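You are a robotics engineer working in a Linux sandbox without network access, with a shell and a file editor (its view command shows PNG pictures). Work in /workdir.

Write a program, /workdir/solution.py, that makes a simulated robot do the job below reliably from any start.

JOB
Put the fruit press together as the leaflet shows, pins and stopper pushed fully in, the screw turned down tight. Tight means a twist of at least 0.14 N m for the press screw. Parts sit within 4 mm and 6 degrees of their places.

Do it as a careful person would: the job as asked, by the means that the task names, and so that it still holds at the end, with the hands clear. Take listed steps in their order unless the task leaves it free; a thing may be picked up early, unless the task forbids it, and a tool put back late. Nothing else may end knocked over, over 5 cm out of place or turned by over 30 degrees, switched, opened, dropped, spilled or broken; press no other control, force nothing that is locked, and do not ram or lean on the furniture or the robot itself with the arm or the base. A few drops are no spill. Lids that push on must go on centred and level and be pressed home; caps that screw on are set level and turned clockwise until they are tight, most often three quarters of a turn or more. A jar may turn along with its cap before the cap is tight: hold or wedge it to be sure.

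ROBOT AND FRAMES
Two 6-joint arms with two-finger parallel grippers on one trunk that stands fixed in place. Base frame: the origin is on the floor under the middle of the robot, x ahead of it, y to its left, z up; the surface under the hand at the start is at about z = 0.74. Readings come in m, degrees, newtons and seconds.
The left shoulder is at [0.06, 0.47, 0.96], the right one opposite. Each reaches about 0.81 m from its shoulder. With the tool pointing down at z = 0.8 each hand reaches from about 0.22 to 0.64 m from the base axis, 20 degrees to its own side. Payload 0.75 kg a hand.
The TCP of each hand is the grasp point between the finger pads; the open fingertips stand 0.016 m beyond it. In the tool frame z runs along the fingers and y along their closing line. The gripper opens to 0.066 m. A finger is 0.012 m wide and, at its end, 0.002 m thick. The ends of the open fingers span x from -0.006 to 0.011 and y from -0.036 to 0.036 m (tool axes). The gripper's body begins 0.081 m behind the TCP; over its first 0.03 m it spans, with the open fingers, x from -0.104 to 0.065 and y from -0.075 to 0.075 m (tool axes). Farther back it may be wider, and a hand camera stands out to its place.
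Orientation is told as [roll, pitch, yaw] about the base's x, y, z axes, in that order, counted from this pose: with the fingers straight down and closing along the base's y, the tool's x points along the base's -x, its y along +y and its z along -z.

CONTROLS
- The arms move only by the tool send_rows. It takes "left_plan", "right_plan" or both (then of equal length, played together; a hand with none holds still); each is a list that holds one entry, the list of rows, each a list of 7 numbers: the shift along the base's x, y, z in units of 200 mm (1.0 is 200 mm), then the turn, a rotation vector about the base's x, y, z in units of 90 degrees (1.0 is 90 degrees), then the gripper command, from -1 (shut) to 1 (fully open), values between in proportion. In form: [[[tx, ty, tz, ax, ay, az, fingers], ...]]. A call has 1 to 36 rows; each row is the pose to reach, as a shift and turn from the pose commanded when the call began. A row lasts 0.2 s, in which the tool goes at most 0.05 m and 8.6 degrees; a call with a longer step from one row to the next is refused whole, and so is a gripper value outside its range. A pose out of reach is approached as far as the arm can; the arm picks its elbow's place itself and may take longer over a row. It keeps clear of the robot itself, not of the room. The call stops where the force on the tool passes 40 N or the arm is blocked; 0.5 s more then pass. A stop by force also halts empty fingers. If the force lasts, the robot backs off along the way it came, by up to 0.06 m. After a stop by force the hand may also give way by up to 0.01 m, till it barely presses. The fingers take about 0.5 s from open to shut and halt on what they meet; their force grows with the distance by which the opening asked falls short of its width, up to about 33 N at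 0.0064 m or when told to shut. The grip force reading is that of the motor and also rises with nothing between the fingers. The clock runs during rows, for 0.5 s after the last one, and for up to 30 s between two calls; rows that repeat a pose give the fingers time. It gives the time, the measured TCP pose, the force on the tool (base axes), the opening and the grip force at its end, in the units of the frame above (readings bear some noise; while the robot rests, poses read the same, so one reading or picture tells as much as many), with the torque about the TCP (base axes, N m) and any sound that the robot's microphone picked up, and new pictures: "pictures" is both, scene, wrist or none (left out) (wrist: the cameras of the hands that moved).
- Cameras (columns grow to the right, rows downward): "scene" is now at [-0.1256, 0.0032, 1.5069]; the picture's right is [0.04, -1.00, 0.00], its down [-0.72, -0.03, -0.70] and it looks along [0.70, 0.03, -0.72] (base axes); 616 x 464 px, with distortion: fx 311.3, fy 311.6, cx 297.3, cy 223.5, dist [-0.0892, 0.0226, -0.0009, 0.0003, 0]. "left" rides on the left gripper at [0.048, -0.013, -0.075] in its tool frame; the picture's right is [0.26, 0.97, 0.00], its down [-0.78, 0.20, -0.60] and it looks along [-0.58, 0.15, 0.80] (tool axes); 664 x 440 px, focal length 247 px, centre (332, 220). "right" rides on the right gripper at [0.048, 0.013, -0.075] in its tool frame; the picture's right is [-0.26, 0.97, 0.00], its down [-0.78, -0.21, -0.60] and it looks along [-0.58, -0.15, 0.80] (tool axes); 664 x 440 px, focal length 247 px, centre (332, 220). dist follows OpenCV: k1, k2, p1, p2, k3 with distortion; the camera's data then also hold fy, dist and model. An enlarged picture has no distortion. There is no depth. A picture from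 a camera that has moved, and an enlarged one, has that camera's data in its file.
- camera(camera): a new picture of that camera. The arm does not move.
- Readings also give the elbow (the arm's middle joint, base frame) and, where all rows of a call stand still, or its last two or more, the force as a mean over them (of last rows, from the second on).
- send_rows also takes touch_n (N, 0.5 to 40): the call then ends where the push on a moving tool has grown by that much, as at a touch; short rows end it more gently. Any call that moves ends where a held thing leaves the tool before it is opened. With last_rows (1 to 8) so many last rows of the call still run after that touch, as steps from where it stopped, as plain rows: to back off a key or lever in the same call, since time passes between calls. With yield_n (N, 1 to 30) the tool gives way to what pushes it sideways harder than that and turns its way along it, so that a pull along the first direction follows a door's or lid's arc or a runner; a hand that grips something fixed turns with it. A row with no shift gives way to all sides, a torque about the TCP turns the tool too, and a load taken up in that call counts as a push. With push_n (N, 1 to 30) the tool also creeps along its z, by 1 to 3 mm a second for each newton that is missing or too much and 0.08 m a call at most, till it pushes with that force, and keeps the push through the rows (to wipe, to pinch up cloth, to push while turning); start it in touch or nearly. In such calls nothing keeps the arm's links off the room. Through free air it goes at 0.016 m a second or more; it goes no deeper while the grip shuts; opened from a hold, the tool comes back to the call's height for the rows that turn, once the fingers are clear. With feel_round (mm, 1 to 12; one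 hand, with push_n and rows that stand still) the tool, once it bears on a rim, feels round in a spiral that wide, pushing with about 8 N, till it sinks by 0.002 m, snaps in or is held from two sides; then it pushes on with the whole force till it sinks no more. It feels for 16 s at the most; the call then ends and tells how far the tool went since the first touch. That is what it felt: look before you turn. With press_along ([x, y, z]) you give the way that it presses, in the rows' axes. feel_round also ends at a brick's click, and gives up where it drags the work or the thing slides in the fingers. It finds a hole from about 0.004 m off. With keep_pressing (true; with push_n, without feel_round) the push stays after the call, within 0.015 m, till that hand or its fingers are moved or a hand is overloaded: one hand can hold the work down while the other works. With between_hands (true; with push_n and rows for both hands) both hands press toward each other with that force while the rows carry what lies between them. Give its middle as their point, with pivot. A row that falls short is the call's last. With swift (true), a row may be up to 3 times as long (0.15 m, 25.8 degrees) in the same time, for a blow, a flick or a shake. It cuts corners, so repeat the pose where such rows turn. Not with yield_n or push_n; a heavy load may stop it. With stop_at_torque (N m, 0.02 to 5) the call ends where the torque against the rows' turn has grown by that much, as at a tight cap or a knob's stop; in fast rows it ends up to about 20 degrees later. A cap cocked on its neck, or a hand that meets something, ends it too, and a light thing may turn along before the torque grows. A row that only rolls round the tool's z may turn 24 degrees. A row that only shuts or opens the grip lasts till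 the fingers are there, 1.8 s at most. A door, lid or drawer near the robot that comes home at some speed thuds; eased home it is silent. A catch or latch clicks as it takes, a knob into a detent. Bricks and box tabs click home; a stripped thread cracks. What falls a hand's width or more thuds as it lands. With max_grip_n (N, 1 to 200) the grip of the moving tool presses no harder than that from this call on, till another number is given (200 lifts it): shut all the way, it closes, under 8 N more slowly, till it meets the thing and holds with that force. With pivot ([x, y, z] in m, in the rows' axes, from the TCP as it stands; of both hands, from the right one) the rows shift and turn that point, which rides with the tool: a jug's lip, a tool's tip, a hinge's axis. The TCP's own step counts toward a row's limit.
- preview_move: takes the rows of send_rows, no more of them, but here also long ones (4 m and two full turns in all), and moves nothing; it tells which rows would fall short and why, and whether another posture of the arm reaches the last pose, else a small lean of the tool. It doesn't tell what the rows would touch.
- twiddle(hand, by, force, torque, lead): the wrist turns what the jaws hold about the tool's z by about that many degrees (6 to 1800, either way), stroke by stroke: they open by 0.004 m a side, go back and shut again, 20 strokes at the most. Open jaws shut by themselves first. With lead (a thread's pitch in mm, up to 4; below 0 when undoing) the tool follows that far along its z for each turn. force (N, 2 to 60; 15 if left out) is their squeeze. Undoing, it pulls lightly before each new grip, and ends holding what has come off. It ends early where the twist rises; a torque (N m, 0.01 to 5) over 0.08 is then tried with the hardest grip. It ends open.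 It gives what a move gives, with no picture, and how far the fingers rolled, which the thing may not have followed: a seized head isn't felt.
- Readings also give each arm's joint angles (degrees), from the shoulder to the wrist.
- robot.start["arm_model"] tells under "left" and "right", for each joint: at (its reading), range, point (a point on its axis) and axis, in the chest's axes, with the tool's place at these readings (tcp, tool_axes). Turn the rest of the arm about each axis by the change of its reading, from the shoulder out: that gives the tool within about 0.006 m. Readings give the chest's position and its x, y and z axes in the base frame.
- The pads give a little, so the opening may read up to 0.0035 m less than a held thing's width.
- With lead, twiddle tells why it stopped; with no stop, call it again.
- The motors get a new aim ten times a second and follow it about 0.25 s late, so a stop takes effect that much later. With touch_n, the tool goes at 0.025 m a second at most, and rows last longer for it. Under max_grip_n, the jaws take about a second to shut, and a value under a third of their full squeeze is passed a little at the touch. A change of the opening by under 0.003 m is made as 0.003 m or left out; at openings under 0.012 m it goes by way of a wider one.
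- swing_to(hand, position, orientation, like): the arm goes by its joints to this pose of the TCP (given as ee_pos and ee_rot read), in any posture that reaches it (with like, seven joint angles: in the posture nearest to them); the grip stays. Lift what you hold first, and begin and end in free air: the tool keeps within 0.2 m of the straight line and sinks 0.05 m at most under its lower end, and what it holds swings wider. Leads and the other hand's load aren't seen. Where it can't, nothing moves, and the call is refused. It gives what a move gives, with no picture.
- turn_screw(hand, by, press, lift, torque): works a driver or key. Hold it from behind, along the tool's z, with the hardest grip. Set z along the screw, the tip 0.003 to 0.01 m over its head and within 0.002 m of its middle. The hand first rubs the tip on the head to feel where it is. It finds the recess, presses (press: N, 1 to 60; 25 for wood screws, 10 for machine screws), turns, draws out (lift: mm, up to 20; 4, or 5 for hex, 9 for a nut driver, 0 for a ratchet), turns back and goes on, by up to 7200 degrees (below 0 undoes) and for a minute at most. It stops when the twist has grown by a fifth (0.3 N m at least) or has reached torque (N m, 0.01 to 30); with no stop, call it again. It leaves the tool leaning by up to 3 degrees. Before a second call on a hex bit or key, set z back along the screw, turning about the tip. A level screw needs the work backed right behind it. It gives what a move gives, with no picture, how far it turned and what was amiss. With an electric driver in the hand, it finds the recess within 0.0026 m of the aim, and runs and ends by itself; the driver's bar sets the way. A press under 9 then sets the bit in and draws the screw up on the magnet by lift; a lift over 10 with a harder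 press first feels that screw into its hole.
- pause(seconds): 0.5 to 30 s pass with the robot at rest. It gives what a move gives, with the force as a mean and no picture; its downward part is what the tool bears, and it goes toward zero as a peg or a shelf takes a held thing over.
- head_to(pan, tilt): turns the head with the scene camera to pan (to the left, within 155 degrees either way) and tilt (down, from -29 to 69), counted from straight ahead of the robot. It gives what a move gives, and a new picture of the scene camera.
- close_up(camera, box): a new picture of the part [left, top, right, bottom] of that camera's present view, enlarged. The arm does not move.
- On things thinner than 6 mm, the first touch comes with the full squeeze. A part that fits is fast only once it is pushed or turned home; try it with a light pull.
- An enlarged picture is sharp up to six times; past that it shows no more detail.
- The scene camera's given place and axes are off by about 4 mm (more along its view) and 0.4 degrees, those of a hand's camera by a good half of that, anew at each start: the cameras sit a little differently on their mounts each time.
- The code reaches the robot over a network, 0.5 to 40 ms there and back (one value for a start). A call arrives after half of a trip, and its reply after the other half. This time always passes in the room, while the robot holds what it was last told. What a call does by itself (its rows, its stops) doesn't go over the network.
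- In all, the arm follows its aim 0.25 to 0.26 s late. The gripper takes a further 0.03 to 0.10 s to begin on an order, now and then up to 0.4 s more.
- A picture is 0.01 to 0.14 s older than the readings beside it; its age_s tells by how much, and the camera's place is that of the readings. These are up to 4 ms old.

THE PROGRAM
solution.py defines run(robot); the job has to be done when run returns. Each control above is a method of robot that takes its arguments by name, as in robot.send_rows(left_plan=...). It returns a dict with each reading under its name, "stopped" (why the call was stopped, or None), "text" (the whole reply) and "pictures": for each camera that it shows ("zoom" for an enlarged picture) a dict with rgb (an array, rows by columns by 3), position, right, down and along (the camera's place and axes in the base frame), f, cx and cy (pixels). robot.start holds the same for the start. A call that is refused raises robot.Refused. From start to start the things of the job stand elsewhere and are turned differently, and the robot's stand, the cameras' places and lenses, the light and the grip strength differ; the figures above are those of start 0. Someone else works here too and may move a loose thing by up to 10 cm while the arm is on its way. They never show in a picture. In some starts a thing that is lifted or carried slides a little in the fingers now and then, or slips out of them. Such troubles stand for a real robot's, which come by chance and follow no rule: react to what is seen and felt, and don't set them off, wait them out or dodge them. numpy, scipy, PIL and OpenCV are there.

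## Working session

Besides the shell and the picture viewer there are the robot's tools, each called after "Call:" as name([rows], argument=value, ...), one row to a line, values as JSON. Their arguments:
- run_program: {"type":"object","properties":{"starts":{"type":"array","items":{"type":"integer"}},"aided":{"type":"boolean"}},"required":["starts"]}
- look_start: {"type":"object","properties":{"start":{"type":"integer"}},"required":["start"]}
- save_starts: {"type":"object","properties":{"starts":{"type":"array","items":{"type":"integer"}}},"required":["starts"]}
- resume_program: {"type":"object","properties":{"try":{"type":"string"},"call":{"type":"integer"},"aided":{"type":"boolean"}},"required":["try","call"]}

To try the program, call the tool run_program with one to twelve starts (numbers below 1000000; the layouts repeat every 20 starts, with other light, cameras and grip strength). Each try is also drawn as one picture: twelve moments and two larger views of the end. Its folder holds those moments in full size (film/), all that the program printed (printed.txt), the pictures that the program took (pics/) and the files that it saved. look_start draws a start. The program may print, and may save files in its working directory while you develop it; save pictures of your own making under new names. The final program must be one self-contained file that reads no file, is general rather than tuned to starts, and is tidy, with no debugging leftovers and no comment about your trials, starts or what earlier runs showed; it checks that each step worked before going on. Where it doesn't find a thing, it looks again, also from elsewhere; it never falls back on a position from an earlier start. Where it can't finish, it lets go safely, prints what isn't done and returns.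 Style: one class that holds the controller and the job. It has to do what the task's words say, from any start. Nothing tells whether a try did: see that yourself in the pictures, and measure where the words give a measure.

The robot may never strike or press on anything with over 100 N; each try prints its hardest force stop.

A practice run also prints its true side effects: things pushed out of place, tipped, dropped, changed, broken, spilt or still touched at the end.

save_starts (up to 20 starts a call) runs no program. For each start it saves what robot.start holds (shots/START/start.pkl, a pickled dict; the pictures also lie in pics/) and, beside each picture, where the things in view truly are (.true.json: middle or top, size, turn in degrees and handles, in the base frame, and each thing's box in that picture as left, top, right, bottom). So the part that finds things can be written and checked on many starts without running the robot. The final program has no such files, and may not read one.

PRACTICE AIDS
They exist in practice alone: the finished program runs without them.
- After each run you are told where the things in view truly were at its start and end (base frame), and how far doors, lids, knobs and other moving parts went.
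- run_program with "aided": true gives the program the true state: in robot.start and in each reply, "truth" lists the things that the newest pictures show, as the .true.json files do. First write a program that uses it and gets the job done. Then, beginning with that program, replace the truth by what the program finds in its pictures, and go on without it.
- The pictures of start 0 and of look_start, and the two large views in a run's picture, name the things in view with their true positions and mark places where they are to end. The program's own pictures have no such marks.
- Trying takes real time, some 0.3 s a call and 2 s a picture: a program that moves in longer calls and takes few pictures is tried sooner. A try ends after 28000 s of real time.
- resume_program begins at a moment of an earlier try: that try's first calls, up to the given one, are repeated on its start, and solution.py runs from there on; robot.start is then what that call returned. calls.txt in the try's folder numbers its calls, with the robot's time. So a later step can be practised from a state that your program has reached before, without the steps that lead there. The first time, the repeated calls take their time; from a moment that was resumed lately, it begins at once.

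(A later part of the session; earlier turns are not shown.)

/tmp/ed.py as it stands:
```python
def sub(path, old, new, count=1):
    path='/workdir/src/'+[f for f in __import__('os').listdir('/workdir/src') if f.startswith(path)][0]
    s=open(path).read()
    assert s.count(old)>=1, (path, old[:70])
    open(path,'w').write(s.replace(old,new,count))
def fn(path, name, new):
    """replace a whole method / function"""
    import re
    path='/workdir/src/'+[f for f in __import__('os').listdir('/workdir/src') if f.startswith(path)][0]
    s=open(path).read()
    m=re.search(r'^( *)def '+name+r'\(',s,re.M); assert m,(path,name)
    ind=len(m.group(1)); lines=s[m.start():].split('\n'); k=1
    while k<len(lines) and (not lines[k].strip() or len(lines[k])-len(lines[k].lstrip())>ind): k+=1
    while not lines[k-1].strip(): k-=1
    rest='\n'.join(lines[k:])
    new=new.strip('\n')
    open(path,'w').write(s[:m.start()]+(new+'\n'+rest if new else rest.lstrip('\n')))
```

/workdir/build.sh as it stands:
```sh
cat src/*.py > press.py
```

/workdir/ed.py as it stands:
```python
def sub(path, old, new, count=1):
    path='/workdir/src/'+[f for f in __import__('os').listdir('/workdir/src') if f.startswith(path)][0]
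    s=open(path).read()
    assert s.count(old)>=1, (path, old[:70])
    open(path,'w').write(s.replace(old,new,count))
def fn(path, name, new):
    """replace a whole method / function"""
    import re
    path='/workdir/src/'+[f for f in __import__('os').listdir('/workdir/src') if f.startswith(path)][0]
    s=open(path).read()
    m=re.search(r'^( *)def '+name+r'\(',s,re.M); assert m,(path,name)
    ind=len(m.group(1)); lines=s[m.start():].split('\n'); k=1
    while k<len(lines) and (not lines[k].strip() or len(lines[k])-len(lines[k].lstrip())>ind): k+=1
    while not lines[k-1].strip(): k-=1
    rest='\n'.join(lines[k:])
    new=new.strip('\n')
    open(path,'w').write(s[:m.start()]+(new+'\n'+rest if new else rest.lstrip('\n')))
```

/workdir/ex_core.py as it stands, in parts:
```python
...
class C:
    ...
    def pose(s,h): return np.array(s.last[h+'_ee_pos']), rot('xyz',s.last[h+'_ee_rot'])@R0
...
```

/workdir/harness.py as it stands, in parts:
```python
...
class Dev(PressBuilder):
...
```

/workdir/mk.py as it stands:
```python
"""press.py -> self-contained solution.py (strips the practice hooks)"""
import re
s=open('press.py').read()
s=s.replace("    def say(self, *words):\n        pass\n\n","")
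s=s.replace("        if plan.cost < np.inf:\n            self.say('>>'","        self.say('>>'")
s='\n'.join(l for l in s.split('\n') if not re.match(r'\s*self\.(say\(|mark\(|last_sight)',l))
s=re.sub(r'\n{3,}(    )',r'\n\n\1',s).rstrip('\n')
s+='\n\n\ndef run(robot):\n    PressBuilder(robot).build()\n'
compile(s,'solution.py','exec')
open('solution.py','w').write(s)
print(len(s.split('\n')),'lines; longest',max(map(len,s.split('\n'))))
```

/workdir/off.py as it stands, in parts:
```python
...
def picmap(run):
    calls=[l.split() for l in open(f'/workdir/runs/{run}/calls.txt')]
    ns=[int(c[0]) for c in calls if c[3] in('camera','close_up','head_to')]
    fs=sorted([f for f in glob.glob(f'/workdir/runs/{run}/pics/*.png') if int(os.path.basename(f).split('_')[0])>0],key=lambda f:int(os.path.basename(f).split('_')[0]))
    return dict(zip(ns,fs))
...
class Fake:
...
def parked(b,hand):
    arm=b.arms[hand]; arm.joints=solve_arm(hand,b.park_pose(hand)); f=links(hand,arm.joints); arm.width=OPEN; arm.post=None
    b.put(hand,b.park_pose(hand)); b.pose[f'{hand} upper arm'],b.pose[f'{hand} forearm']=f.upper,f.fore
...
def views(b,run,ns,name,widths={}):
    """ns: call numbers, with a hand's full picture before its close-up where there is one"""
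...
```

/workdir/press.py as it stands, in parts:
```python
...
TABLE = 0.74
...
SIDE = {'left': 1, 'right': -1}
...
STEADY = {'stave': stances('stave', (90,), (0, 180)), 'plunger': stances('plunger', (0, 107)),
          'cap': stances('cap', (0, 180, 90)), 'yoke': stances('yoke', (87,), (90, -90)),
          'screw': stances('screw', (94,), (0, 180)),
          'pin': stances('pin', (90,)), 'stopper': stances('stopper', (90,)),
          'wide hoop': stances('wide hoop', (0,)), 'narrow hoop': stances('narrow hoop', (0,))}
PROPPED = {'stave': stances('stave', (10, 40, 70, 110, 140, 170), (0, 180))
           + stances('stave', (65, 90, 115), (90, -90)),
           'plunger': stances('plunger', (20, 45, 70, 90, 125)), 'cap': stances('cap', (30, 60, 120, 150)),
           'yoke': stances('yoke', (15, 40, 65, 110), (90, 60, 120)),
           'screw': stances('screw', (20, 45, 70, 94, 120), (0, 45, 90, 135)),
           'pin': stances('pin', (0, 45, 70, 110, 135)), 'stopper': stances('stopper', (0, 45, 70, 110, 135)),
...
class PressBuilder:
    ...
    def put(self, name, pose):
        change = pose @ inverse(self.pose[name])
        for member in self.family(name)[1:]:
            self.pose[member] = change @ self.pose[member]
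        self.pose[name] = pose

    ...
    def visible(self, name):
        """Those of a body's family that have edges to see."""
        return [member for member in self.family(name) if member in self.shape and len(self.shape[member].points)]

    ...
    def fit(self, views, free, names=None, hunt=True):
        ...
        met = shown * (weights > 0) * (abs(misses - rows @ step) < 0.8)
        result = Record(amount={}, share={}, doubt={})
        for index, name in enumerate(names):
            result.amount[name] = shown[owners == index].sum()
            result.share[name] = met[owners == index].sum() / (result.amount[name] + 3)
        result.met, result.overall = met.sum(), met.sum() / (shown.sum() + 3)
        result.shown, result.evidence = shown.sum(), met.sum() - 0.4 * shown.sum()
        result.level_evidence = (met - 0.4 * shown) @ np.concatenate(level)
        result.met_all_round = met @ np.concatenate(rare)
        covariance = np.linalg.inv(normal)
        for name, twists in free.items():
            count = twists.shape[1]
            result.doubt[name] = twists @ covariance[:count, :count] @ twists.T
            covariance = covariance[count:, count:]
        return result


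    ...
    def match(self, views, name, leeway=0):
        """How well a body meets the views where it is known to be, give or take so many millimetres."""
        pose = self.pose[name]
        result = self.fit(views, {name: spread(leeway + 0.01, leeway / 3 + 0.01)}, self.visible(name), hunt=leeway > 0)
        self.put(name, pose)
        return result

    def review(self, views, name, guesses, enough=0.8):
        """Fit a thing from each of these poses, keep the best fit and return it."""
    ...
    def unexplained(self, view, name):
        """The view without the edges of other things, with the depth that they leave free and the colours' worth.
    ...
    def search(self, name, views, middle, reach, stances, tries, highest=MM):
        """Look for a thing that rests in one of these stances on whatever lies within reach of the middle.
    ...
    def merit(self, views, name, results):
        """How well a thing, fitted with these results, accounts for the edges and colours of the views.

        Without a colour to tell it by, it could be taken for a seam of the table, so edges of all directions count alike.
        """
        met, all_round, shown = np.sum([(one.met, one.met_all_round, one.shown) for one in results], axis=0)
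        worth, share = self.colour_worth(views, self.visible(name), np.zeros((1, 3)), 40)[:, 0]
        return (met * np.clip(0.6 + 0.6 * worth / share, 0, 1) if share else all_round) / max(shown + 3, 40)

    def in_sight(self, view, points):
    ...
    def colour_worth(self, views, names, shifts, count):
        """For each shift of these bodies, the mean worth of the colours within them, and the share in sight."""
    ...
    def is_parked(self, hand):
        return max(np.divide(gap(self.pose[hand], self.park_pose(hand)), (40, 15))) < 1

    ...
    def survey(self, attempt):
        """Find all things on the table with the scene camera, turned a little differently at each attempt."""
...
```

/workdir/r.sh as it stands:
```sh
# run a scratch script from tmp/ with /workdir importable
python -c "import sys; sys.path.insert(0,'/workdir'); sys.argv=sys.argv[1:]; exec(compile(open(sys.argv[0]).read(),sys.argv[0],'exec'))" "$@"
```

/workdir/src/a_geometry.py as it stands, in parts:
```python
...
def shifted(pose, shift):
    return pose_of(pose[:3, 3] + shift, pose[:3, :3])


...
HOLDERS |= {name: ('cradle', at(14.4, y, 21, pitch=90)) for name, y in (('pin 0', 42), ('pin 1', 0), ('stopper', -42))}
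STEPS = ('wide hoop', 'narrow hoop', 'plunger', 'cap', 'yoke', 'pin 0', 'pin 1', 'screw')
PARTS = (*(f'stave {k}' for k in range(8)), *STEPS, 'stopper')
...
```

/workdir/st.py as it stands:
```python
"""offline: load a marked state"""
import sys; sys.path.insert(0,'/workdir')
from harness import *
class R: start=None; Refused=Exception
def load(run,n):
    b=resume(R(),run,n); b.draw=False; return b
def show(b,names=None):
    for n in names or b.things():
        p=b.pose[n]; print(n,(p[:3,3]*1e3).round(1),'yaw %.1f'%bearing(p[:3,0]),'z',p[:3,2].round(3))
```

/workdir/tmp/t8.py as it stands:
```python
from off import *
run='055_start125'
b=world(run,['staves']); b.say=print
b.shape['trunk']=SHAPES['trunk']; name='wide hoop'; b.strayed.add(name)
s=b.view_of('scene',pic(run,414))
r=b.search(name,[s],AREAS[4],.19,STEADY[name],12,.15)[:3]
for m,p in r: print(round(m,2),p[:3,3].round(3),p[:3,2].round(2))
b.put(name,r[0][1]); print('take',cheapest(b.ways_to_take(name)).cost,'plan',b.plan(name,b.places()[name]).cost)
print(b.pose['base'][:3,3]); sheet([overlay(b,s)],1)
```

```bash
cd /workdir; cat > tmp/e91.py <<'EOF'
from ed import *
sub('b', "result.met_all_round = met @ np.concatenate(rare)", "result.met_all_round = min(met.sum(), met @ np.concatenate(rare))")
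sub('c', """        Without a colour to tell it by, it could be taken for a seam of the table, so edges of all directions count alike.
""", """        A seam of the table could pass for a thing without a colour, so that has to be met in all directions.
""")
EOF
sh r.sh tmp/e91.py; sh build.sh
cat > tmp/t9.py <<'EOF'
from st import *
from off import *
def trial(run,state,ns,pose,name='wide hoop'):
    b=load(run,state); b.say=print
    for h in SIDE: b.arms[h].post=b.pose[h] if b.is_parked(h) else None
    w={}
    for n in ns:
        f=os.path.basename(picmap(run)[n])
        if 'left' in f or 'right' in f: w[n]=w[n+1]='left' if 'left' in f else 'right'
    b.put(name,pose); vs=views(b,run,ns,name,w); vs=[b.unexplained(v,name) for v in vs]
    b.review(vs,name,[pose]+[shifted(pose,np.random.normal(0,.004,3)) for _ in range(8)],1)
    each=[b.match([v],name,1) for v in vs]
    print(run,['%.2f/%.2f/%d'%(o.overall,o.met_all_round/(o.shown+3),o.shown) for o in each],b.merit(vs,name,each),b.pose[name][:3,3])
run='056_start125'
p=load(run,267).pose['wide hoop']
trial(run,219,[244,246,247,249,250],p)
b=load(run,219); name='wide hoop'
for st in (STEADY,PROPPED):
  vs=views(b,run,[232,233,234],name,{233:'left',234:'right'})
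  for m,q in b.search(name,vs,np.r_[.56,.06,TABLE],.19,st[name],12,.15)[:3]: print(round(m,2),q[:3,3].round(3),q[:3,2].round(2))
EOF
timeout 300 sh r.sh tmp/t9.py
```

```text
   hand left 246 0.75
   hand right 249 0.84
056_start125 ['0.87/0.59/109', '0.70/0.42/213', '0.37/0.28/161'] 0.4183152656776387 [0.71 0.01 0.79]
   hand left 233 0.81
0.35 [0.7  0.18 0.85] [0. 0. 1.]
0.35 [0.71 0.18 0.83] [0. 0. 1.]
0.33 [0.73 0.2  0.81] [0. 0. 1.]
0.39 [ 0.71 -0.05  0.78] [ 0.64 -0.01  0.77]
0.39 [0.71 0.05 0.78] [0.59 0.01 0.81]
0.37 [ 0.71 -0.03  0.78] [ 0.64 -0.01  0.77]
```

```bash
cd /workdir; cat > tmp/e92.py <<'EOF'
from ed import *
sub('b', "result.met_all_round = min(met.sum(), met @ np.concatenate(rare))", "result.evenness = min(1, met @ np.concatenate(rare) / (met.sum() + 1e-9))")
sub('c', """        met, all_round, shown = np.sum([(one.met, one.met_all_round, one.shown) for one in results], axis=0)
        worth, share = self.colour_worth(views, self.visible(name), np.zeros((1, 3)), 40)[:, 0]
        return (met * np.clip(0.6 + 0.6 * worth / share, 0, 1) if share else all_round) / max(shown + 3, 40)
""", """        met, shown, evenness = np.array([(result.met, result.shown, result.evenness) for result in results]).T
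        worth, share = self.colour_worth(views, self.visible(name), np.zeros((1, 3)), 40)[:, 0]
        trust = np.clip(0.6 + 0.6 * worth / share, 0, 1) if share else evenness ** 2
        return (met * trust).sum() / max(shown.sum() + 3, 40)
""")
EOF
sh r.sh tmp/e92.py; sh build.sh; sed -i 's/o.met_all_round\/(o.shown+3)/o.evenness/' tmp/t9.py
cat > tmp/t10.py <<'EOF'
from off import *
import sys
for run in sys.argv[1:]:
    b=Dev(Fake(run)); b.draw=False; b.say=lambda *a:print(run,a[1],round(a[2],2),a[3].round(3)) if 'hoop' in a[1] else None
    b.note=lambda r:r
    for h in SIDE: parked(b,h)
    b.survey(0)
EOF
cat r.sh; export OMP_NUM_THREADS=1; (PYTHONPATH=$PYTHONPATH:/workdir timeout 280 python tmp/t10.py 055_start117 055_start118 055_start120 055_start121 > tmp/o1.txt 2>&1 &) ; timeout 200 sh r.sh tmp/t9.py; timeout 100 sh r.sh tmp/t8.py;  PYTHONPATH=$PYTHONPATH:/workdir timeout 200 python tmp/t10.py 055_start123 055_start124; sleep 5; cat tmp/o1.txt
```

```text
# run a scratch script from tmp/ with /workdir importable
python -c "import sys; sys.path.insert(0,'/workdir'); sys.argv=sys.argv[1:]; exec(compile(open(sys.argv[0]).read(),sys.argv[0],'exec'))" "$@"
   hand left 246 0.75
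   hand right 249 0.84
056_start125 ['0.86/0.61/109', '0.70/0.60/213', '0.37/0.76/161'] 0.2570518903768393 [0.71 0.01 0.79]
   hand left 233 0.81
0.35 [0.7  0.18 0.85] [0. 0. 1.]
0.35 [0.71 0.18 0.83] [0. 0. 1.]
0.33 [0.73 0.2  0.81] [0. 0. 1.]
0.33 [ 0.71 -0.05  0.78] [ 0.64 -0.01  0.77]
0.32 [ 0.71 -0.03  0.78] [ 0.64 -0.01  0.77]
0.3 [0.43 0.17 0.81] [ 0.88 -0.02  0.48]
0.75 [0.25 0.   0.74] [0. 0. 1.]
0.74 [0.25 0.   0.74] [0. 0. 1.]
0.41 [0.26 0.   0.74] [0. 0. 1.]
take 0.0 plan 0.0
[0.58 0.04 0.74]
055_start123 wide hoop 0.66 [0.39 0.28 0.74]
055_start123 narrow hoop 0.79 [0.42 0.5  0.74]
055_start124 wide hoop 0.69 [0.44 0.21 0.74]
055_start124 narrow hoop 0.84 [0.47 0.41 0.74]
055_start117 wide hoop 0.56 [0.41 0.27 0.74]
055_start117 narrow hoop 0.64 [0.46 0.5  0.74]
055_start118 wide hoop 0.72 [0.45 0.23 0.74]
055_start118 narrow hoop 0.83 [0.45 0.4  0.74]
055_start120 wide hoop 0.72 [0.38 0.28 0.74]
055_start120 narrow hoop 0.87 [0.38 0.47 0.74]
055_start121 wide hoop 0.8 [0.41 0.28 0.74]
055_start121 narrow hoop 0.88 [0.39 0.45 0.74]
```

```bash
cd /workdir; sh build.sh; python mk.py; python tmp/unused.py; wc -l solution.py; grep -n -E "self\.say|self\.mark|open\(|pickle|truth" solution.py; python -c "import ast;ast.parse(open('solution.py').read())"; cp -r src old/src_057; cp solution.py old/solution_057.py; head -30 solution.py; tail -8 solution.py
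```

```text
2370 lines; longest 120
never used run
never used __init__
2369 solution.py
"""Put the fruit press together with two soft arms.

Every thing is known by its shape. Its place, and the true place of each hand, is found by fitting
the edges of these shapes to the pictures. Poses are 4 x 4 matrices in the base frame, in metres.
"""
from collections import Counter
from contextlib import suppress
from itertools import chain, product, takewhile
from types import SimpleNamespace as Record

import cv2
import numpy as np
from scipy.optimize import linear_sum_assignment
from scipy.spatial.transform import Rotation

MM = 0.001
TABLE = 0.74
UP = np.array([0.0, 0.0, 1.0])
STILL = np.zeros(3)
CELL = 0.003
BANDS = [np.array([0.52, y, TABLE]) for y in (-0.34, 0.03, 0.4)]
AREAS = BANDS + [np.array([0.26, y, TABLE]) for y in (-0.34, 0.03, 0.4)]


# ---------------------------------------------------------------- poses

def turn(axis, degrees):
    """The rotation matrix about the axis 'x', 'y' or 'z'."""
    c, s = np.cos(np.radians(degrees)), np.sin(np.radians(degrees))
    return np.array({'x': [[1, 0, 0], [0, c, -s], [0, s, c]],
        self.take_stock()

    def undone(self):
        return [name for name in PARTS if name not in self.done] + ['tightening the screw'] * (not self.tight)


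def run(robot):
    PressBuilder(robot).build()
```

Call:
run_program(starts=[129,130,131,132,133,134,135,136,137,138])

```text
start 129: the program ran to its end; ended at 1660 s after 976 calls; force stops 0; side effects: none; picture: runs/057_start129/film.png
truly, at the start (base frame, m): basket stave middle [0.6, 0.441, 0.801], turned -90.0 degrees; basket stave middle [0.6, 0.377, 0.801], turned -90.0 degrees; basket stave middle [0.6, 0.313, 0.801], turned -90.0 degrees; basket stave middle [0.6, 0.249, 0.801], turned -90.0 degrees; basket stave middle [0.66, 0.441, 0.801], turned -90.0 degrees; basket stave middle [0.66, 0.377, 0.801], turned -90.0 degrees; basket stave middle [0.66, 0.313, 0.801], turned -90.0 degrees; basket stave middle [0.66, 0.249, 0.801], turned -90.0 degrees; wide black hoop middle [0.358, 0.153, 0.753], turned -84.0 degrees; narrow bright hoop middle [0.439, 0.429, 0.748], turned -69.0 degrees; press plunger middle [0.422, -0.172, 0.807], turned -80.0 degrees; thrust cap middle [0.475, -0.295, 0.75], turned -107.0 degrees; press yoke middle [0.565, -0.385, 0.856], turned 0.0 degrees; yoke pin middle [0.601, -0.213, 0.761], turned -90.0 degrees; yoke pin middle [0.601, -0.255, 0.761], turned -90.0 degrees; spout stopper middle [0.601, -0.297, 0.761], turned -90.0 degrees
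truly, at the end (base frame, m): basket stave middle [0.528, 0.026, 0.821], turned 113.0 degrees; basket stave middle [0.562, 0.106, 0.821], turned 23.0 degrees; basket stave middle [0.608, -0.006, 0.822], turned -157.0 degrees; basket stave middle [0.641, 0.073, 0.822], turned -67.0 degrees; basket stave middle [0.562, -0.006, 0.822], turned 158.0 degrees; basket stave middle [0.609, 0.106, 0.821], turned -24.0 degrees; basket stave middle [0.528, 0.074, 0.821], turned 67.0 degrees; basket stave middle [0.641, 0.027, 0.821], turned -113.0 degrees; wide black hoop middle [0.585, 0.05, 0.789], turned -7.0 degrees; narrow bright hoop middle [0.584, 0.051, 0.86], turned -69.0 degrees; press plunger middle [0.584, 0.051, 0.843], turned -140.0 degrees; thrust cap middle [0.584, 0.05, 0.909], turned 9.0 degrees; press yoke middle [0.584, 0.051, 0.876], turned 90.0 degrees; yoke pin middle [0.572, -0.048, 0.799], turned -92.0 degrees; yoke pin middle [0.572, 0.148, 0.799], turned 85.0 degrees; spout stopper middle [0.432, 0.05, 0.771], turned -87.0 degrees
Mishap: no grasp serves for the stave 4.
Mishap: the wide hoop is not where it was.
Mishap: the pin 1 has slipped out of the fingers.
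The press is put together.

start 130: the program ran to its end; ended at 1507 s after 895 calls; force stops 0; side effects: none; picture: runs/057_start130/film.png
truly, at the start (base frame, m): basket stave middle [0.6, 0.441, 0.801], turned -90.0 degrees; basket stave middle [0.6, 0.377, 0.801], turned -90.0 degrees; basket stave middle [0.6, 0.313, 0.801], turned -90.0 degrees; basket stave middle [0.6, 0.249, 0.801], turned -90.0 degrees; basket stave middle [0.66, 0.441, 0.801], turned -90.0 degrees; basket stave middle [0.66, 0.377, 0.801], turned -90.0 degrees; basket stave middle [0.66, 0.313, 0.801], turned -90.0 degrees; basket stave middle [0.66, 0.249, 0.801], turned -90.0 degrees; wide black hoop middle [0.424, 0.27, 0.753], turned -93.0 degrees; narrow bright hoop middle [0.36, 0.468, 0.748], turned -67.0 degrees; press plunger middle [0.347, -0.051, 0.807], turned -50.0 degrees; thrust cap middle [0.534, -0.256, 0.75], turned -57.0 degrees; press yoke middle [0.565, -0.385, 0.856], turned 0.0 degrees; yoke pin middle [0.601, -0.213, 0.761], turned -90.0 degrees; yoke pin middle [0.601, -0.255, 0.761], turned -90.0 degrees; spout stopper middle [0.601, -0.297, 0.761], turned -90.0 degrees
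truly, at the end (base frame, m): basket stave middle [0.561, -0.006, 0.821], turned 157.0 degrees; basket stave middle [0.53, 0.072, 0.822], turned 67.0 degrees; basket stave middle [0.562, 0.106, 0.821], turned 23.0 degrees; basket stave middle [0.642, 0.073, 0.821], turned -68.0 degrees; basket stave middle [0.53, 0.028, 0.822], turned 113.0 degrees; basket stave middle [0.609, 0.106, 0.821], turned -22.0 degrees; basket stave middle [0.642, 0.026, 0.822], turned -113.0 degrees; basket stave middle [0.609, -0.007, 0.821], turned -157.0 degrees; wide black hoop middle [0.586, 0.049, 0.789], turned 86.0 degrees; narrow bright hoop middle [0.585, 0.05, 0.86], turned -173.0 degrees; press plunger middle [0.585, 0.049, 0.843], turned -110.0 degrees; thrust cap middle [0.584, 0.049, 0.909], turned 33.0 degrees; press yoke middle [0.585, 0.051, 0.876], turned 90.0 degrees; yoke pin middle [0.572, -0.048, 0.799], turned -91.0 degrees; yoke pin middle [0.572, 0.148, 0.799], turned -95.0 degrees; spout stopper middle [0.433, 0.05, 0.772], turned -90.0 degrees
The press is put together.

start 131: the program ran to its end; ended at 1502 s after 908 calls; force stops 0; side effects: none; picture: runs/057_start131/film.png
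truly, at the start (base frame, m): basket stave middle [0.6, 0.441, 0.801], turned -90.0 degrees; basket stave middle [0.6, 0.377, 0.801], turned -90.0 degrees; basket stave middle [0.6, 0.313, 0.801], turned -90.0 degrees; basket stave middle [0.6, 0.249, 0.801], turned -90.0 degrees; basket stave middle [0.66, 0.441, 0.801], turned -90.0 degrees; basket stave middle [0.66, 0.377, 0.801], turned -90.0 degrees; basket stave middle [0.66, 0.313, 0.801], turned -90.0 degrees; basket stave middle [0.66, 0.249, 0.801], turned -90.0 degrees; wide black hoop middle [0.41, 0.212, 0.753], turned -105.0 degrees; narrow bright hoop middle [0.482, 0.414, 0.748], turned -73.0 degrees; press plunger middle [0.439, -0.105, 0.807], turned -106.0 degrees; thrust cap middle [0.461, -0.329, 0.75], turned -98.0 degrees; press yoke middle [0.565, -0.385, 0.856], turned 0.0 degrees; yoke pin middle [0.597, -0.214, 0.761], turned -84.0 degrees; yoke pin middle [0.601, -0.255, 0.761], turned -90.0 degrees; spout stopper middle [0.601, -0.297, 0.761], turned -90.0 degrees
truly, at the end (base frame, m): basket stave middle [0.562, -0.007, 0.822], turned 158.0 degrees; basket stave middle [0.528, 0.073, 0.821], turned 68.0 degrees; basket stave middle [0.528, 0.027, 0.821], turned 112.0 degrees; basket stave middle [0.642, 0.073, 0.821], turned -68.0 degrees; basket stave middle [0.609, 0.106, 0.821], turned -23.0 degrees; basket stave middle [0.561, 0.107, 0.821], turned 23.0 degrees; basket stave middle [0.642, 0.027, 0.821], turned -112.0 degrees; basket stave middle [0.609, -0.006, 0.822], turned -157.0 degrees; wide black hoop middle [0.585, 0.05, 0.789], turned -60.0 degrees; narrow bright hoop middle [0.585, 0.051, 0.86], turned 50.0 degrees; press plunger middle [0.586, 0.05, 0.843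], turned -72.0 degrees; thrust cap middle [0.585, 0.05, 0.909], turned 36.0 degrees; press yoke middle [0.584, 0.051, 0.876], turned 90.0 degrees; yoke pin middle [0.572, -0.048, 0.799], turned -85.0 degrees; yoke pin middle [0.572, 0.148, 0.799], turned -91.0 degrees; spout stopper middle [0.432, 0.05, 0.771], turned -91.0 degrees
The press is put together.

start 132: the program ran to its end; ended at 1532 s after 906 calls; force stops 0; side effects: none; picture: runs/057_start132/film.png
truly, at the start (base frame, m): basket stave middle [0.6, 0.441, 0.801], turned -90.0 degrees; basket stave middle [0.6, 0.377, 0.801], turned -90.0 degrees; basket stave middle [0.6, 0.313, 0.801], turned -90.0 degrees; basket stave middle [0.6, 0.249, 0.801], turned -90.0 degrees; basket stave middle [0.66, 0.441, 0.801], turned -90.0 degrees; basket stave middle [0.66, 0.377, 0.801], turned -90.0 degrees; basket stave middle [0.66, 0.313, 0.801], turned -90.0 degrees; basket stave middle [0.66, 0.249, 0.801], turned -90.0 degrees; wide black hoop middle [0.404, 0.164, 0.753], turned -80.0 degrees; narrow bright hoop middle [0.348, 0.368, 0.748], turned -85.0 degrees; press plunger middle [0.341, -0.113, 0.807], turned -94.0 degrees; thrust cap middle [0.517, -0.208, 0.75], turned -65.0 degrees; press yoke middle [0.565, -0.385, 0.856], turned 0.0 degrees; yoke pin middle [0.601, -0.213, 0.761], turned -90.0 degrees; yoke pin middle [0.601, -0.255, 0.761], turned -90.0 degrees; spout stopper middle [0.601, -0.297, 0.761], turned -90.0 degrees
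truly, at the end (base frame, m): basket stave middle [0.562, -0.007, 0.821], turned 158.0 degrees; basket stave middle [0.529, 0.073, 0.822], turned 67.0 degrees; basket stave middle [0.642, 0.074, 0.821], turned -67.0 degrees; basket stave middle [0.609, 0.106, 0.821], turned -22.0 degrees; basket stave middle [0.529, 0.026, 0.822], turned 114.0 degrees; basket stave middle [0.562, 0.106, 0.821], turned 22.0 degrees; basket stave middle [0.642, 0.027, 0.822], turned -112.0 degrees; basket stave middle [0.609, -0.006, 0.821], turned -157.0 degrees; wide black hoop middle [0.585, 0.049, 0.789], turned -21.0 degrees; narrow bright hoop middle [0.585, 0.049, 0.86], turned 172.0 degrees; press plunger middle [0.584, 0.05, 0.843], turned -60.0 degrees; thrust cap middle [0.585, 0.05, 0.909], turned 10.0 degrees; press yoke middle [0.586, 0.051, 0.876], turned 90.0 degrees; yoke pin middle [0.572, -0.048, 0.799], turned -89.0 degrees; yoke pin middle [0.572, 0.149, 0.799], turned -95.0 degrees; spout stopper middle [0.433, 0.05, 0.772], turned -89.0 degrees
Mishap: the plunger has slipped out of the fingers.
The press is put together.

start 133: the program ran to its end; ended at 1473 s after 881 calls; force stops 3, the hardest at 46 N; side effects: none; picture: runs/057_start133/film.png
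truly, at the start (base frame, m): basket stave middle [0.6, 0.441, 0.801], turned -90.0 degrees; basket stave middle [0.6, 0.377, 0.801], turned -90.0 degrees; basket stave middle [0.6, 0.313, 0.801], turned -90.0 degrees; basket stave middle [0.6, 0.249, 0.801], turned -90.0 degrees; basket stave middle [0.66, 0.441, 0.801], turned -90.0 degrees; basket stave middle [0.66, 0.377, 0.801], turned -90.0 degrees; basket stave middle [0.66, 0.313, 0.801], turned -90.0 degrees; basket stave middle [0.66, 0.249, 0.801], turned -90.0 degrees; wide black hoop middle [0.392, 0.257, 0.753], turned -85.0 degrees; narrow bright hoop middle [0.37, 0.434, 0.748], turned -82.0 degrees; press plunger middle [0.502, -0.147, 0.807], turned -90.0 degrees; thrust cap middle [0.419, -0.257, 0.75], turned -53.0 degrees; press yoke middle [0.565, -0.385, 0.856], turned 0.0 degrees; yoke pin middle [0.601, -0.213, 0.761], turned -90.0 degrees; yoke pin middle [0.601, -0.255, 0.761], turned -90.0 degrees; spout stopper middle [0.601, -0.297, 0.761], turned -90.0 degrees
truly, at the end (base frame, m): basket stave middle [0.562, -0.006, 0.821], turned 158.0 degrees; basket stave middle [0.529, 0.073, 0.821], turned 68.0 degrees; basket stave middle [0.529, 0.026, 0.822], turned 112.0 degrees; basket stave middle [0.641, 0.074, 0.821], turned -66.0 degrees; basket stave middle [0.609, 0.106, 0.821], turned -22.0 degrees; basket stave middle [0.562, 0.106, 0.821], turned 23.0 degrees; basket stave middle [0.642, 0.027, 0.822], turned -112.0 degrees; basket stave middle [0.609, -0.007, 0.822], turned -157.0 degrees; wide black hoop middle [0.586, 0.05, 0.789], turned 97.0 degrees; narrow bright hoop middle [0.584, 0.05, 0.86], turned 82.0 degrees; press plunger middle [0.585, 0.05, 0.843], turned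 -60.0 degrees; thrust cap middle [0.585, 0.049, 0.909], turned 52.0 degrees; press yoke middle [0.584, 0.051, 0.876], turned 90.0 degrees; yoke pin middle [0.572, -0.048, 0.799], turned -89.0 degrees; yoke pin middle [0.572, 0.148, 0.799], turned -91.0 degrees; spout stopper middle [0.432, 0.05, 0.771], turned -88.0 degrees
The press is put together.

start 134: the program ran to its end; ended at 1800 s after 1082 calls; force stops 0; side effects: none; picture: runs/057_start134/film.png
truly, at the start (base frame, m): basket stave middle [0.6, 0.441, 0.801], turned -90.0 degrees; basket stave middle [0.6, 0.377, 0.801], turned -90.0 degrees; basket stave middle [0.6, 0.313, 0.801], turned -90.0 degrees; basket stave middle [0.6, 0.249, 0.801], turned -90.0 degrees; basket stave middle [0.66, 0.441, 0.801], turned -90.0 degrees; basket stave middle [0.66, 0.377, 0.801], turned -90.0 degrees; basket stave middle [0.66, 0.313, 0.801], turned -90.0 degrees; basket stave middle [0.66, 0.249, 0.801], turned -90.0 degrees; wide black hoop middle [0.383, 0.175, 0.753], turned -108.0 degrees; narrow bright hoop middle [0.407, 0.381, 0.748], turned -100.0 degrees; press plunger middle [0.398, -0.124, 0.807], turned -109.0 degrees; thrust cap middle [0.498, -0.247, 0.75], turned -78.0 degrees; press yoke middle [0.565, -0.385, 0.856], turned 0.0 degrees; yoke pin middle [0.602, -0.196, 0.755], turned -91.0 degrees; yoke pin middle [0.601, -0.255, 0.761], turned -90.0 degrees; spout stopper middle [0.601, -0.297, 0.761], turned -90.0 degrees
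truly, at the end (base frame, m): basket stave middle [0.562, -0.006, 0.821], turned 158.0 degrees; basket stave middle [0.528, 0.074, 0.822], turned 67.0 degrees; basket stave middle [0.641, 0.073, 0.821], turned -67.0 degrees; basket stave middle [0.562, 0.107, 0.821], turned 22.0 degrees; basket stave middle [0.529, 0.027, 0.822], turned 112.0 degrees; basket stave middle [0.609, 0.106, 0.821], turned -23.0 degrees; basket stave middle [0.641, 0.027, 0.821], turned -113.0 degrees; basket stave middle [0.608, -0.005, 0.822], turned -157.0 degrees; wide black hoop middle [0.585, 0.051, 0.789], turned -47.0 degrees; narrow bright hoop middle [0.584, 0.05, 0.86], turned 68.0 degrees; press plunger middle [0.584, 0.051, 0.843], turned -80.0 degrees; thrust cap middle [0.585, 0.051, 0.909], turned 26.0 degrees; press yoke middle [0.585, 0.051, 0.876], turned 90.0 degrees; yoke pin middle [0.572, -0.048, 0.799], turned -89.0 degrees; yoke pin middle [0.572, 0.148, 0.799], turned -95.0 degrees; spout stopper middle [0.433, 0.05, 0.772], turned -90.0 degrees
Mishap: the stave 1 has slipped out of the fingers.
Mishap: the narrow hoop has slipped out of the fingers.
The press is put together.

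start 135: the program ran to its end; ended at 1411 s after 852 calls; force stops 0; side effects: none; picture: runs/057_start135/film.png
truly, at the start (base frame, m): basket stave middle [0.6, 0.441, 0.801], turned -90.0 degrees; basket stave middle [0.6, 0.377, 0.801], turned -90.0 degrees; basket stave middle [0.6, 0.313, 0.801], turned -90.0 degrees; basket stave middle [0.6, 0.249, 0.801], turned -90.0 degrees; basket stave middle [0.66, 0.441, 0.801], turned -90.0 degrees; basket stave middle [0.66, 0.377, 0.801], turned -90.0 degrees; basket stave middle [0.66, 0.313, 0.801], turned -90.0 degrees; basket stave middle [0.66, 0.249, 0.801], turned -90.0 degrees; wide black hoop middle [0.391, 0.154, 0.753], turned -115.0 degrees; narrow bright hoop middle [0.457, 0.437, 0.748], turned -70.0 degrees; press plunger middle [0.368, -0.134, 0.807], turned -80.0 degrees; thrust cap middle [0.44, -0.271, 0.75], turned -88.0 degrees; press yoke middle [0.565, -0.385, 0.856], turned 0.0 degrees; yoke pin middle [0.599, -0.212, 0.761], turned -93.0 degrees; yoke pin middle [0.601, -0.255, 0.761], turned -90.0 degrees; spout stopper middle [0.601, -0.297, 0.761], turned -90.0 degrees
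truly, at the end (base frame, m): basket stave middle [0.562, -0.006, 0.821], turned 158.0 degrees; basket stave middle [0.529, 0.073, 0.821], turned 67.0 degrees; basket stave middle [0.562, 0.107, 0.821], turned 23.0 degrees; basket stave middle [0.642, 0.073, 0.822], turned -67.0 degrees; basket stave middle [0.528, 0.027, 0.821], turned 112.0 degrees; basket stave middle [0.609, 0.107, 0.821], turned -23.0 degrees; basket stave middle [0.641, 0.027, 0.821], turned -113.0 degrees; basket stave middle [0.608, -0.006, 0.821], turned -158.0 degrees; wide black hoop middle [0.585, 0.05, 0.789], turned -54.0 degrees; narrow bright hoop middle [0.585, 0.051, 0.86], turned -174.0 degrees; press plunger middle [0.585, 0.051, 0.843], turned -50.0 degrees; thrust cap middle [0.585, 0.051, 0.909], turned 46.0 degrees; press yoke middle [0.584, 0.051, 0.876], turned 90.0 degrees; yoke pin middle [0.572, -0.048, 0.799], turned -92.0 degrees; yoke pin middle [0.572, 0.148, 0.799], turned -95.0 degrees; spout stopper middle [0.433, 0.05, 0.772], turned -90.0 degrees
Mishap: the narrow hoop is not where it was.
The press is put together.

start 136: the program ran to its end; ended at 1681 s after 1012 calls; force stops 0; side effects: none; picture: runs/057_start136/film.png
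truly, at the start (base frame, m): basket stave middle [0.6, 0.441, 0.801], turned -90.0 degrees; basket stave middle [0.6, 0.377, 0.801], turned -90.0 degrees; basket stave middle [0.6, 0.313, 0.801], turned -90.0 degrees; basket stave middle [0.6, 0.249, 0.801], turned -90.0 degrees; basket stave middle [0.66, 0.441, 0.801], turned -90.0 degrees; basket stave middle [0.66, 0.377, 0.801], turned -90.0 degrees; basket stave middle [0.66, 0.313, 0.801], turned -90.0 degrees; basket stave middle [0.66, 0.249, 0.801], turned -90.0 degrees; wide black hoop middle [0.365, 0.21, 0.753], turned -83.0 degrees; narrow bright hoop middle [0.448, 0.41, 0.748], turned -58.0 degrees; press plunger middle [0.37, -0.094, 0.807], turned -119.0 degrees; thrust cap middle [0.521, -0.264, 0.75], turned -105.0 degrees; press yoke middle [0.565, -0.385, 0.856], turned 0.0 degrees; yoke pin middle [0.602, -0.172, 0.749], turned 81.0 degrees; yoke pin middle [0.601, -0.255, 0.761], turned -90.0 degrees; spout stopper middle [0.601, -0.297, 0.761], turned -90.0 degrees
truly, at the end (base frame, m): basket stave middle [0.53, 0.073, 0.822], turned 67.0 degrees; basket stave middle [0.562, -0.006, 0.821], turned 157.0 degrees; basket stave middle [0.608, 0.106, 0.821], turned -22.0 degrees; basket stave middle [0.641, 0.074, 0.821], turned -67.0 degrees; basket stave middle [0.529, 0.026, 0.821], turned 112.0 degrees; basket stave middle [0.562, 0.106, 0.821], turned 23.0 degrees; basket stave middle [0.642, 0.026, 0.822], turned -112.0 degrees; basket stave middle [0.608, -0.007, 0.821], turned -158.0 degrees; wide black hoop middle [0.585, 0.049, 0.789], turned 131.0 degrees; narrow bright hoop middle [0.585, 0.051, 0.86], turned -165.0 degrees; press plunger middle [0.586, 0.049, 0.843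], turned -43.0 degrees; thrust cap middle [0.586, 0.049, 0.909], turned -41.0 degrees; press yoke middle [0.585, 0.051, 0.876], turned 90.0 degrees; yoke pin middle [0.572, -0.048, 0.799], turned 95.0 degrees; yoke pin middle [0.572, 0.148, 0.799], turned -95.0 degrees; spout stopper middle [0.432, 0.05, 0.771], turned -90.0 degrees
Mishap: the wide hoop has slipped out of the fingers.
The press is put together.

start 137: the program ran to its end; ended at 2285 s after 1286 calls; force stops 1, the hardest at 49 N; side effects: none; picture: runs/057_start137/film.png
truly, at the start (base frame, m): basket stave middle [0.6, 0.441, 0.801], turned -90.0 degrees; basket stave middle [0.6, 0.377, 0.801], turned -90.0 degrees; basket stave middle [0.6, 0.313, 0.801], turned -90.0 degrees; basket stave middle [0.6, 0.249, 0.801], turned -90.0 degrees; basket stave middle [0.66, 0.441, 0.801], turned -90.0 degrees; basket stave middle [0.66, 0.377, 0.801], turned -90.0 degrees; basket stave middle [0.66, 0.313, 0.801], turned -90.0 degrees; basket stave middle [0.66, 0.249, 0.801], turned -90.0 degrees; wide black hoop middle [0.4, 0.26, 0.753], turned -77.0 degrees; narrow bright hoop middle [0.457, 0.482, 0.748], turned -70.0 degrees; press plunger middle [0.398, -0.125, 0.807], turned -61.0 degrees; thrust cap middle [0.459, -0.282, 0.75], turned -98.0 degrees; press yoke middle [0.565, -0.385, 0.856], turned 0.0 degrees; yoke pin middle [0.601, -0.213, 0.761], turned -90.0 degrees; yoke pin middle [0.601, -0.255, 0.761], turned -90.0 degrees; spout stopper middle [0.601, -0.297, 0.761], turned -90.0 degrees
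truly, at the end (base frame, m): basket stave middle [0.528, 0.073, 0.821], turned 68.0 degrees; basket stave middle [0.53, 0.027, 0.822], turned 113.0 degrees; basket stave middle [0.561, -0.006, 0.821], turned 157.0 degrees; basket stave middle [0.641, 0.074, 0.821], turned -66.0 degrees; basket stave middle [0.608, 0.106, 0.821], turned -23.0 degrees; basket stave middle [0.561, 0.107, 0.821], turned 22.0 degrees; basket stave middle [0.641, 0.026, 0.822], turned -112.0 degrees; basket stave middle [0.608, -0.007, 0.822], turned -158.0 degrees; wide black hoop middle [0.585, 0.05, 0.789], turned 98.0 degrees; narrow bright hoop middle [0.584, 0.05, 0.86], turned 156.0 degrees; press plunger middle [0.585, 0.048, 0.843], turned -32.0 degrees; thrust cap middle [0.584, 0.048, 0.909], turned -24.0 degrees; press yoke middle [0.584, 0.051, 0.876], turned 90.0 degrees; yoke pin middle [0.572, -0.048, 0.799], turned -88.0 degrees; yoke pin middle [0.572, 0.149, 0.799], turned -91.0 degrees; spout stopper middle [0.432, 0.05, 0.771], turned -88.0 degrees
Mishap: the fingers have missed the stave 4.
Mishap: the stave 1 has slipped out of the fingers.
Mishap: the fingers have missed the stave 1.
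Mishap: the left arm was stopped on its way.
Mishap: no grasp serves for the stave 1.
The press is put together.

start 138: the program ran to its end; ended at 1411 s after 845 calls; force stops 0; side effects: none; picture: runs/057_start138/film.png
truly, at the start (base frame, m): basket stave middle [0.6, 0.441, 0.801], turned -90.0 degrees; basket stave middle [0.6, 0.377, 0.801], turned -90.0 degrees; basket stave middle [0.6, 0.313, 0.801], turned -90.0 degrees; basket stave middle [0.6, 0.249, 0.801], turned -90.0 degrees; basket stave middle [0.66, 0.441, 0.801], turned -90.0 degrees; basket stave middle [0.66, 0.377, 0.801], turned -90.0 degrees; basket stave middle [0.66, 0.313, 0.801], turned -90.0 degrees; basket stave middle [0.66, 0.249, 0.801], turned -90.0 degrees; wide black hoop middle [0.448, 0.228, 0.753], turned -100.0 degrees; narrow bright hoop middle [0.452, 0.406, 0.748], turned -86.0 degrees; press plunger middle [0.387, -0.16, 0.807], turned -90.0 degrees; thrust cap middle [0.472, -0.309, 0.75], turned -97.0 degrees; press yoke middle [0.565, -0.385, 0.856], turned 0.0 degrees; yoke pin middle [0.601, -0.213, 0.761], turned -90.0 degrees; yoke pin middle [0.601, -0.255, 0.761], turned -90.0 degrees; spout stopper middle [0.601, -0.297, 0.761], turned -90.0 degrees
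truly, at the end (base frame, m): basket stave middle [0.528, 0.074, 0.822], turned 67.0 degrees; basket stave middle [0.562, -0.006, 0.821], turned 157.0 degrees; basket stave middle [0.641, 0.073, 0.821], turned -68.0 degrees; basket stave middle [0.562, 0.107, 0.821], turned 21.0 degrees; basket stave middle [0.529, 0.027, 0.821], turned 112.0 degrees; basket stave middle [0.608, 0.106, 0.821], turned -22.0 degrees; basket stave middle [0.641, 0.027, 0.821], turned -113.0 degrees; basket stave middle [0.608, -0.006, 0.821], turned -158.0 degrees; wide black hoop middle [0.584, 0.05, 0.789], turned -38.0 degrees; narrow bright hoop middle [0.585, 0.051, 0.86], turned -175.0 degrees; press plunger middle [0.586, 0.051, 0.843], turned -75.0 degrees; thrust cap middle [0.586, 0.051, 0.909], turned -22.0 degrees; press yoke middle [0.585, 0.05, 0.876], turned 90.0 degrees; yoke pin middle [0.572, -0.048, 0.799], turned -89.0 degrees; yoke pin middle [0.572, 0.148, 0.799], turned -91.0 degrees; spout stopper middle [0.433, 0.05, 0.772], turned -89.0 degrees
The press is put together.
```

```bash
cd /workdir; ls runs/057_start129 runs/057_start129/film; cat runs/057_start129/printed.txt; grep -n -B2 -A75 "def tighten" solution.py | head -150
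```

```text
runs/057_start129:
calls.txt
film
film.png
pics
printed.txt
solution.py

runs/057_start129/film:
00_0s.png
01_54s.png
02_106s.png
03_149s.png
04_227s.png
05_365s.png
06_506s.png
07_726s.png
08_1011s.png
09_1214s.png
10_1425s.png
11_1660s.png
Mishap: no grasp serves for the stave 4.
Mishap: the wide hoop is not where it was.
Mishap: the pin 1 has slipped out of the fingers.
The press is put together.
2124-        return force > TIGHTENING_FORCE
2125-
2126:    def tighten(self):
2127-        """Turn the screw down by its bar with the shut fingertips until it is on the cap and gives way no more."""
2128-        self.park('right')
2129-        self.parent['screw'], self.arms['left'].grip = 'yoke', 0
2130-        self.shaken = {'pin 0', 'pin 1'}
2131-        for _ in range(16):
2132-            if self.stroke():
2133-                self.sight_screw()
2134-                if self.to_go() < 70:
2135-                    self.tight = True
2136-                    return
2137-        raise RuntimeError('the screw does not get tight')
2138-
2139-    def stand_yoke_up(self):
2140-        """Cranking leaves the yoke leaning in its sockets; a push at a leg brings it upright."""
2141-        home = self.done['yoke'].pose
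2142-        for _ in range(4):
2143-            self.clear_view()
2144-            views = self.watch('yoke', self.bounds('screw', 'yoke', 'base'))
2145-            self.review(views, 'yoke', [home @ at(z=25) @ at(roll=lean) @ at(z=-25) for lean in (0, 1.8, -1.8)])
2146-            off = carry(inverse(home) @ self.pose['yoke'], np.array([(0, 0, 0.212)]))[0, 1]
2147-            if abs(off) < 0.002:
2148-                return
2149-            points = carry(self.pose['yoke'], np.array([(leg, np.sign(off) * 7, 190) for leg in (-98, 98)]) * MM)
2150-            self.poke('yoke', home, points, -np.sign(off) * home[:3, 1])
2151-
2152-    def is_free(self, name, pose, berth):
2153-        """Whether no other thing comes so near to a part at this pose, the table and its holder aside."""
2154-        holder = HOLDERS.get(name, [None])[0] if is_upright(pose) else None
2155-        around = self.solids([thing for thing in self.others(name) if thing != holder])
2156-        return distances(carry(pose, self.shape[name].skin), *around).min() > berth
2157-
2158-    def berths(self, name):
2159-        """The free places in the holder that a stave, the yoke or the screw came in."""
2160-        kind = kind_of(name)
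2161-        depth, least = {'stave': (11.6, 6), 'yoke': (41.8, 41), 'screw': (42, 41)}.get(kind, (0, 0))
2162-        poses = [self.pose[holder] @ pose for other, (holder, pose) in HOLDERS.items() if kind_of(other) == kind]
2163-        return [seat(pose @ at(yaw=yaw), depth, least, 0.75, turns=(0,)) for pose in poses for yaw in (0, 180)
2164-                if depth and self.is_free(name, pose, 0.008)]
2165-
2166-    def spots(self, name, stances):
2167-        """Free places for putting a part down: its berths, then the table between the two arms."""
2168-        yield from self.berths(name)
2169-        for y, x, stance in product((0, 60, -60, 120, -120, 180, -180, 260, -260), (375, 330, 285), stances):
2170-            pose = at(x, y, TABLE / MM) @ stance
2171-            if self.is_free(name, pose, 0.03):
2172-                yield seat(pose, 0, 0, 2)
2173-
2174-    def work_free(self, name):
2175-        """Push a part about until there is a fair grasp on it."""
2176-        self.strayed.add(name)
2177-        for fair in range(15, 55, 5):
2178-            if cheapest(self.ways_to_take(name)).cost < fair or not self.shove(name):
2179-                return
2180-            self.lost.add(name)
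2181-            self.take_stock()
2182-
2183-    def restage(self, name, place):
2184-        """Move a part to a spot from where one grasp serves to bring it to its place."""
2185-        known, ways, options = self.pose[name], self.ways_to_take(name), []
2186-        stances = [stance for stance in STEADY[kind_of(name)] if abs(stance[1, 2]) < 0.01 and stance[2, 2] > -0.9]
2187-        if kind_of(name) == 'stave' and is_upright(known):
2188-            stances = [at(yaw=yaw) for yaw in range(0, 360, 45)]
2189-        for spot in self.spots(name, stances):
2190-            first = self.plan(name, spot, ways)
2191-            if first.cost < np.inf:
2192-                self.put(name, spot.pose)
2193-                options.append(Record(cost=first.cost + min(self.plan(name, place).cost, 99), first=first, spot=spot))
2194-                self.put(name, known)
2195-                if cheapest(options).cost < 10 + 2 * len(options) or len(options) > 20:
2196-                    break
2197-        if not options:
2198-            raise RuntimeError(f'no grasp serves for the {name}')
2199-        best = cheapest(options)
2200-        self.take(name, best.first)
2201-        self.leave(best.first.hand, best.spot)
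```

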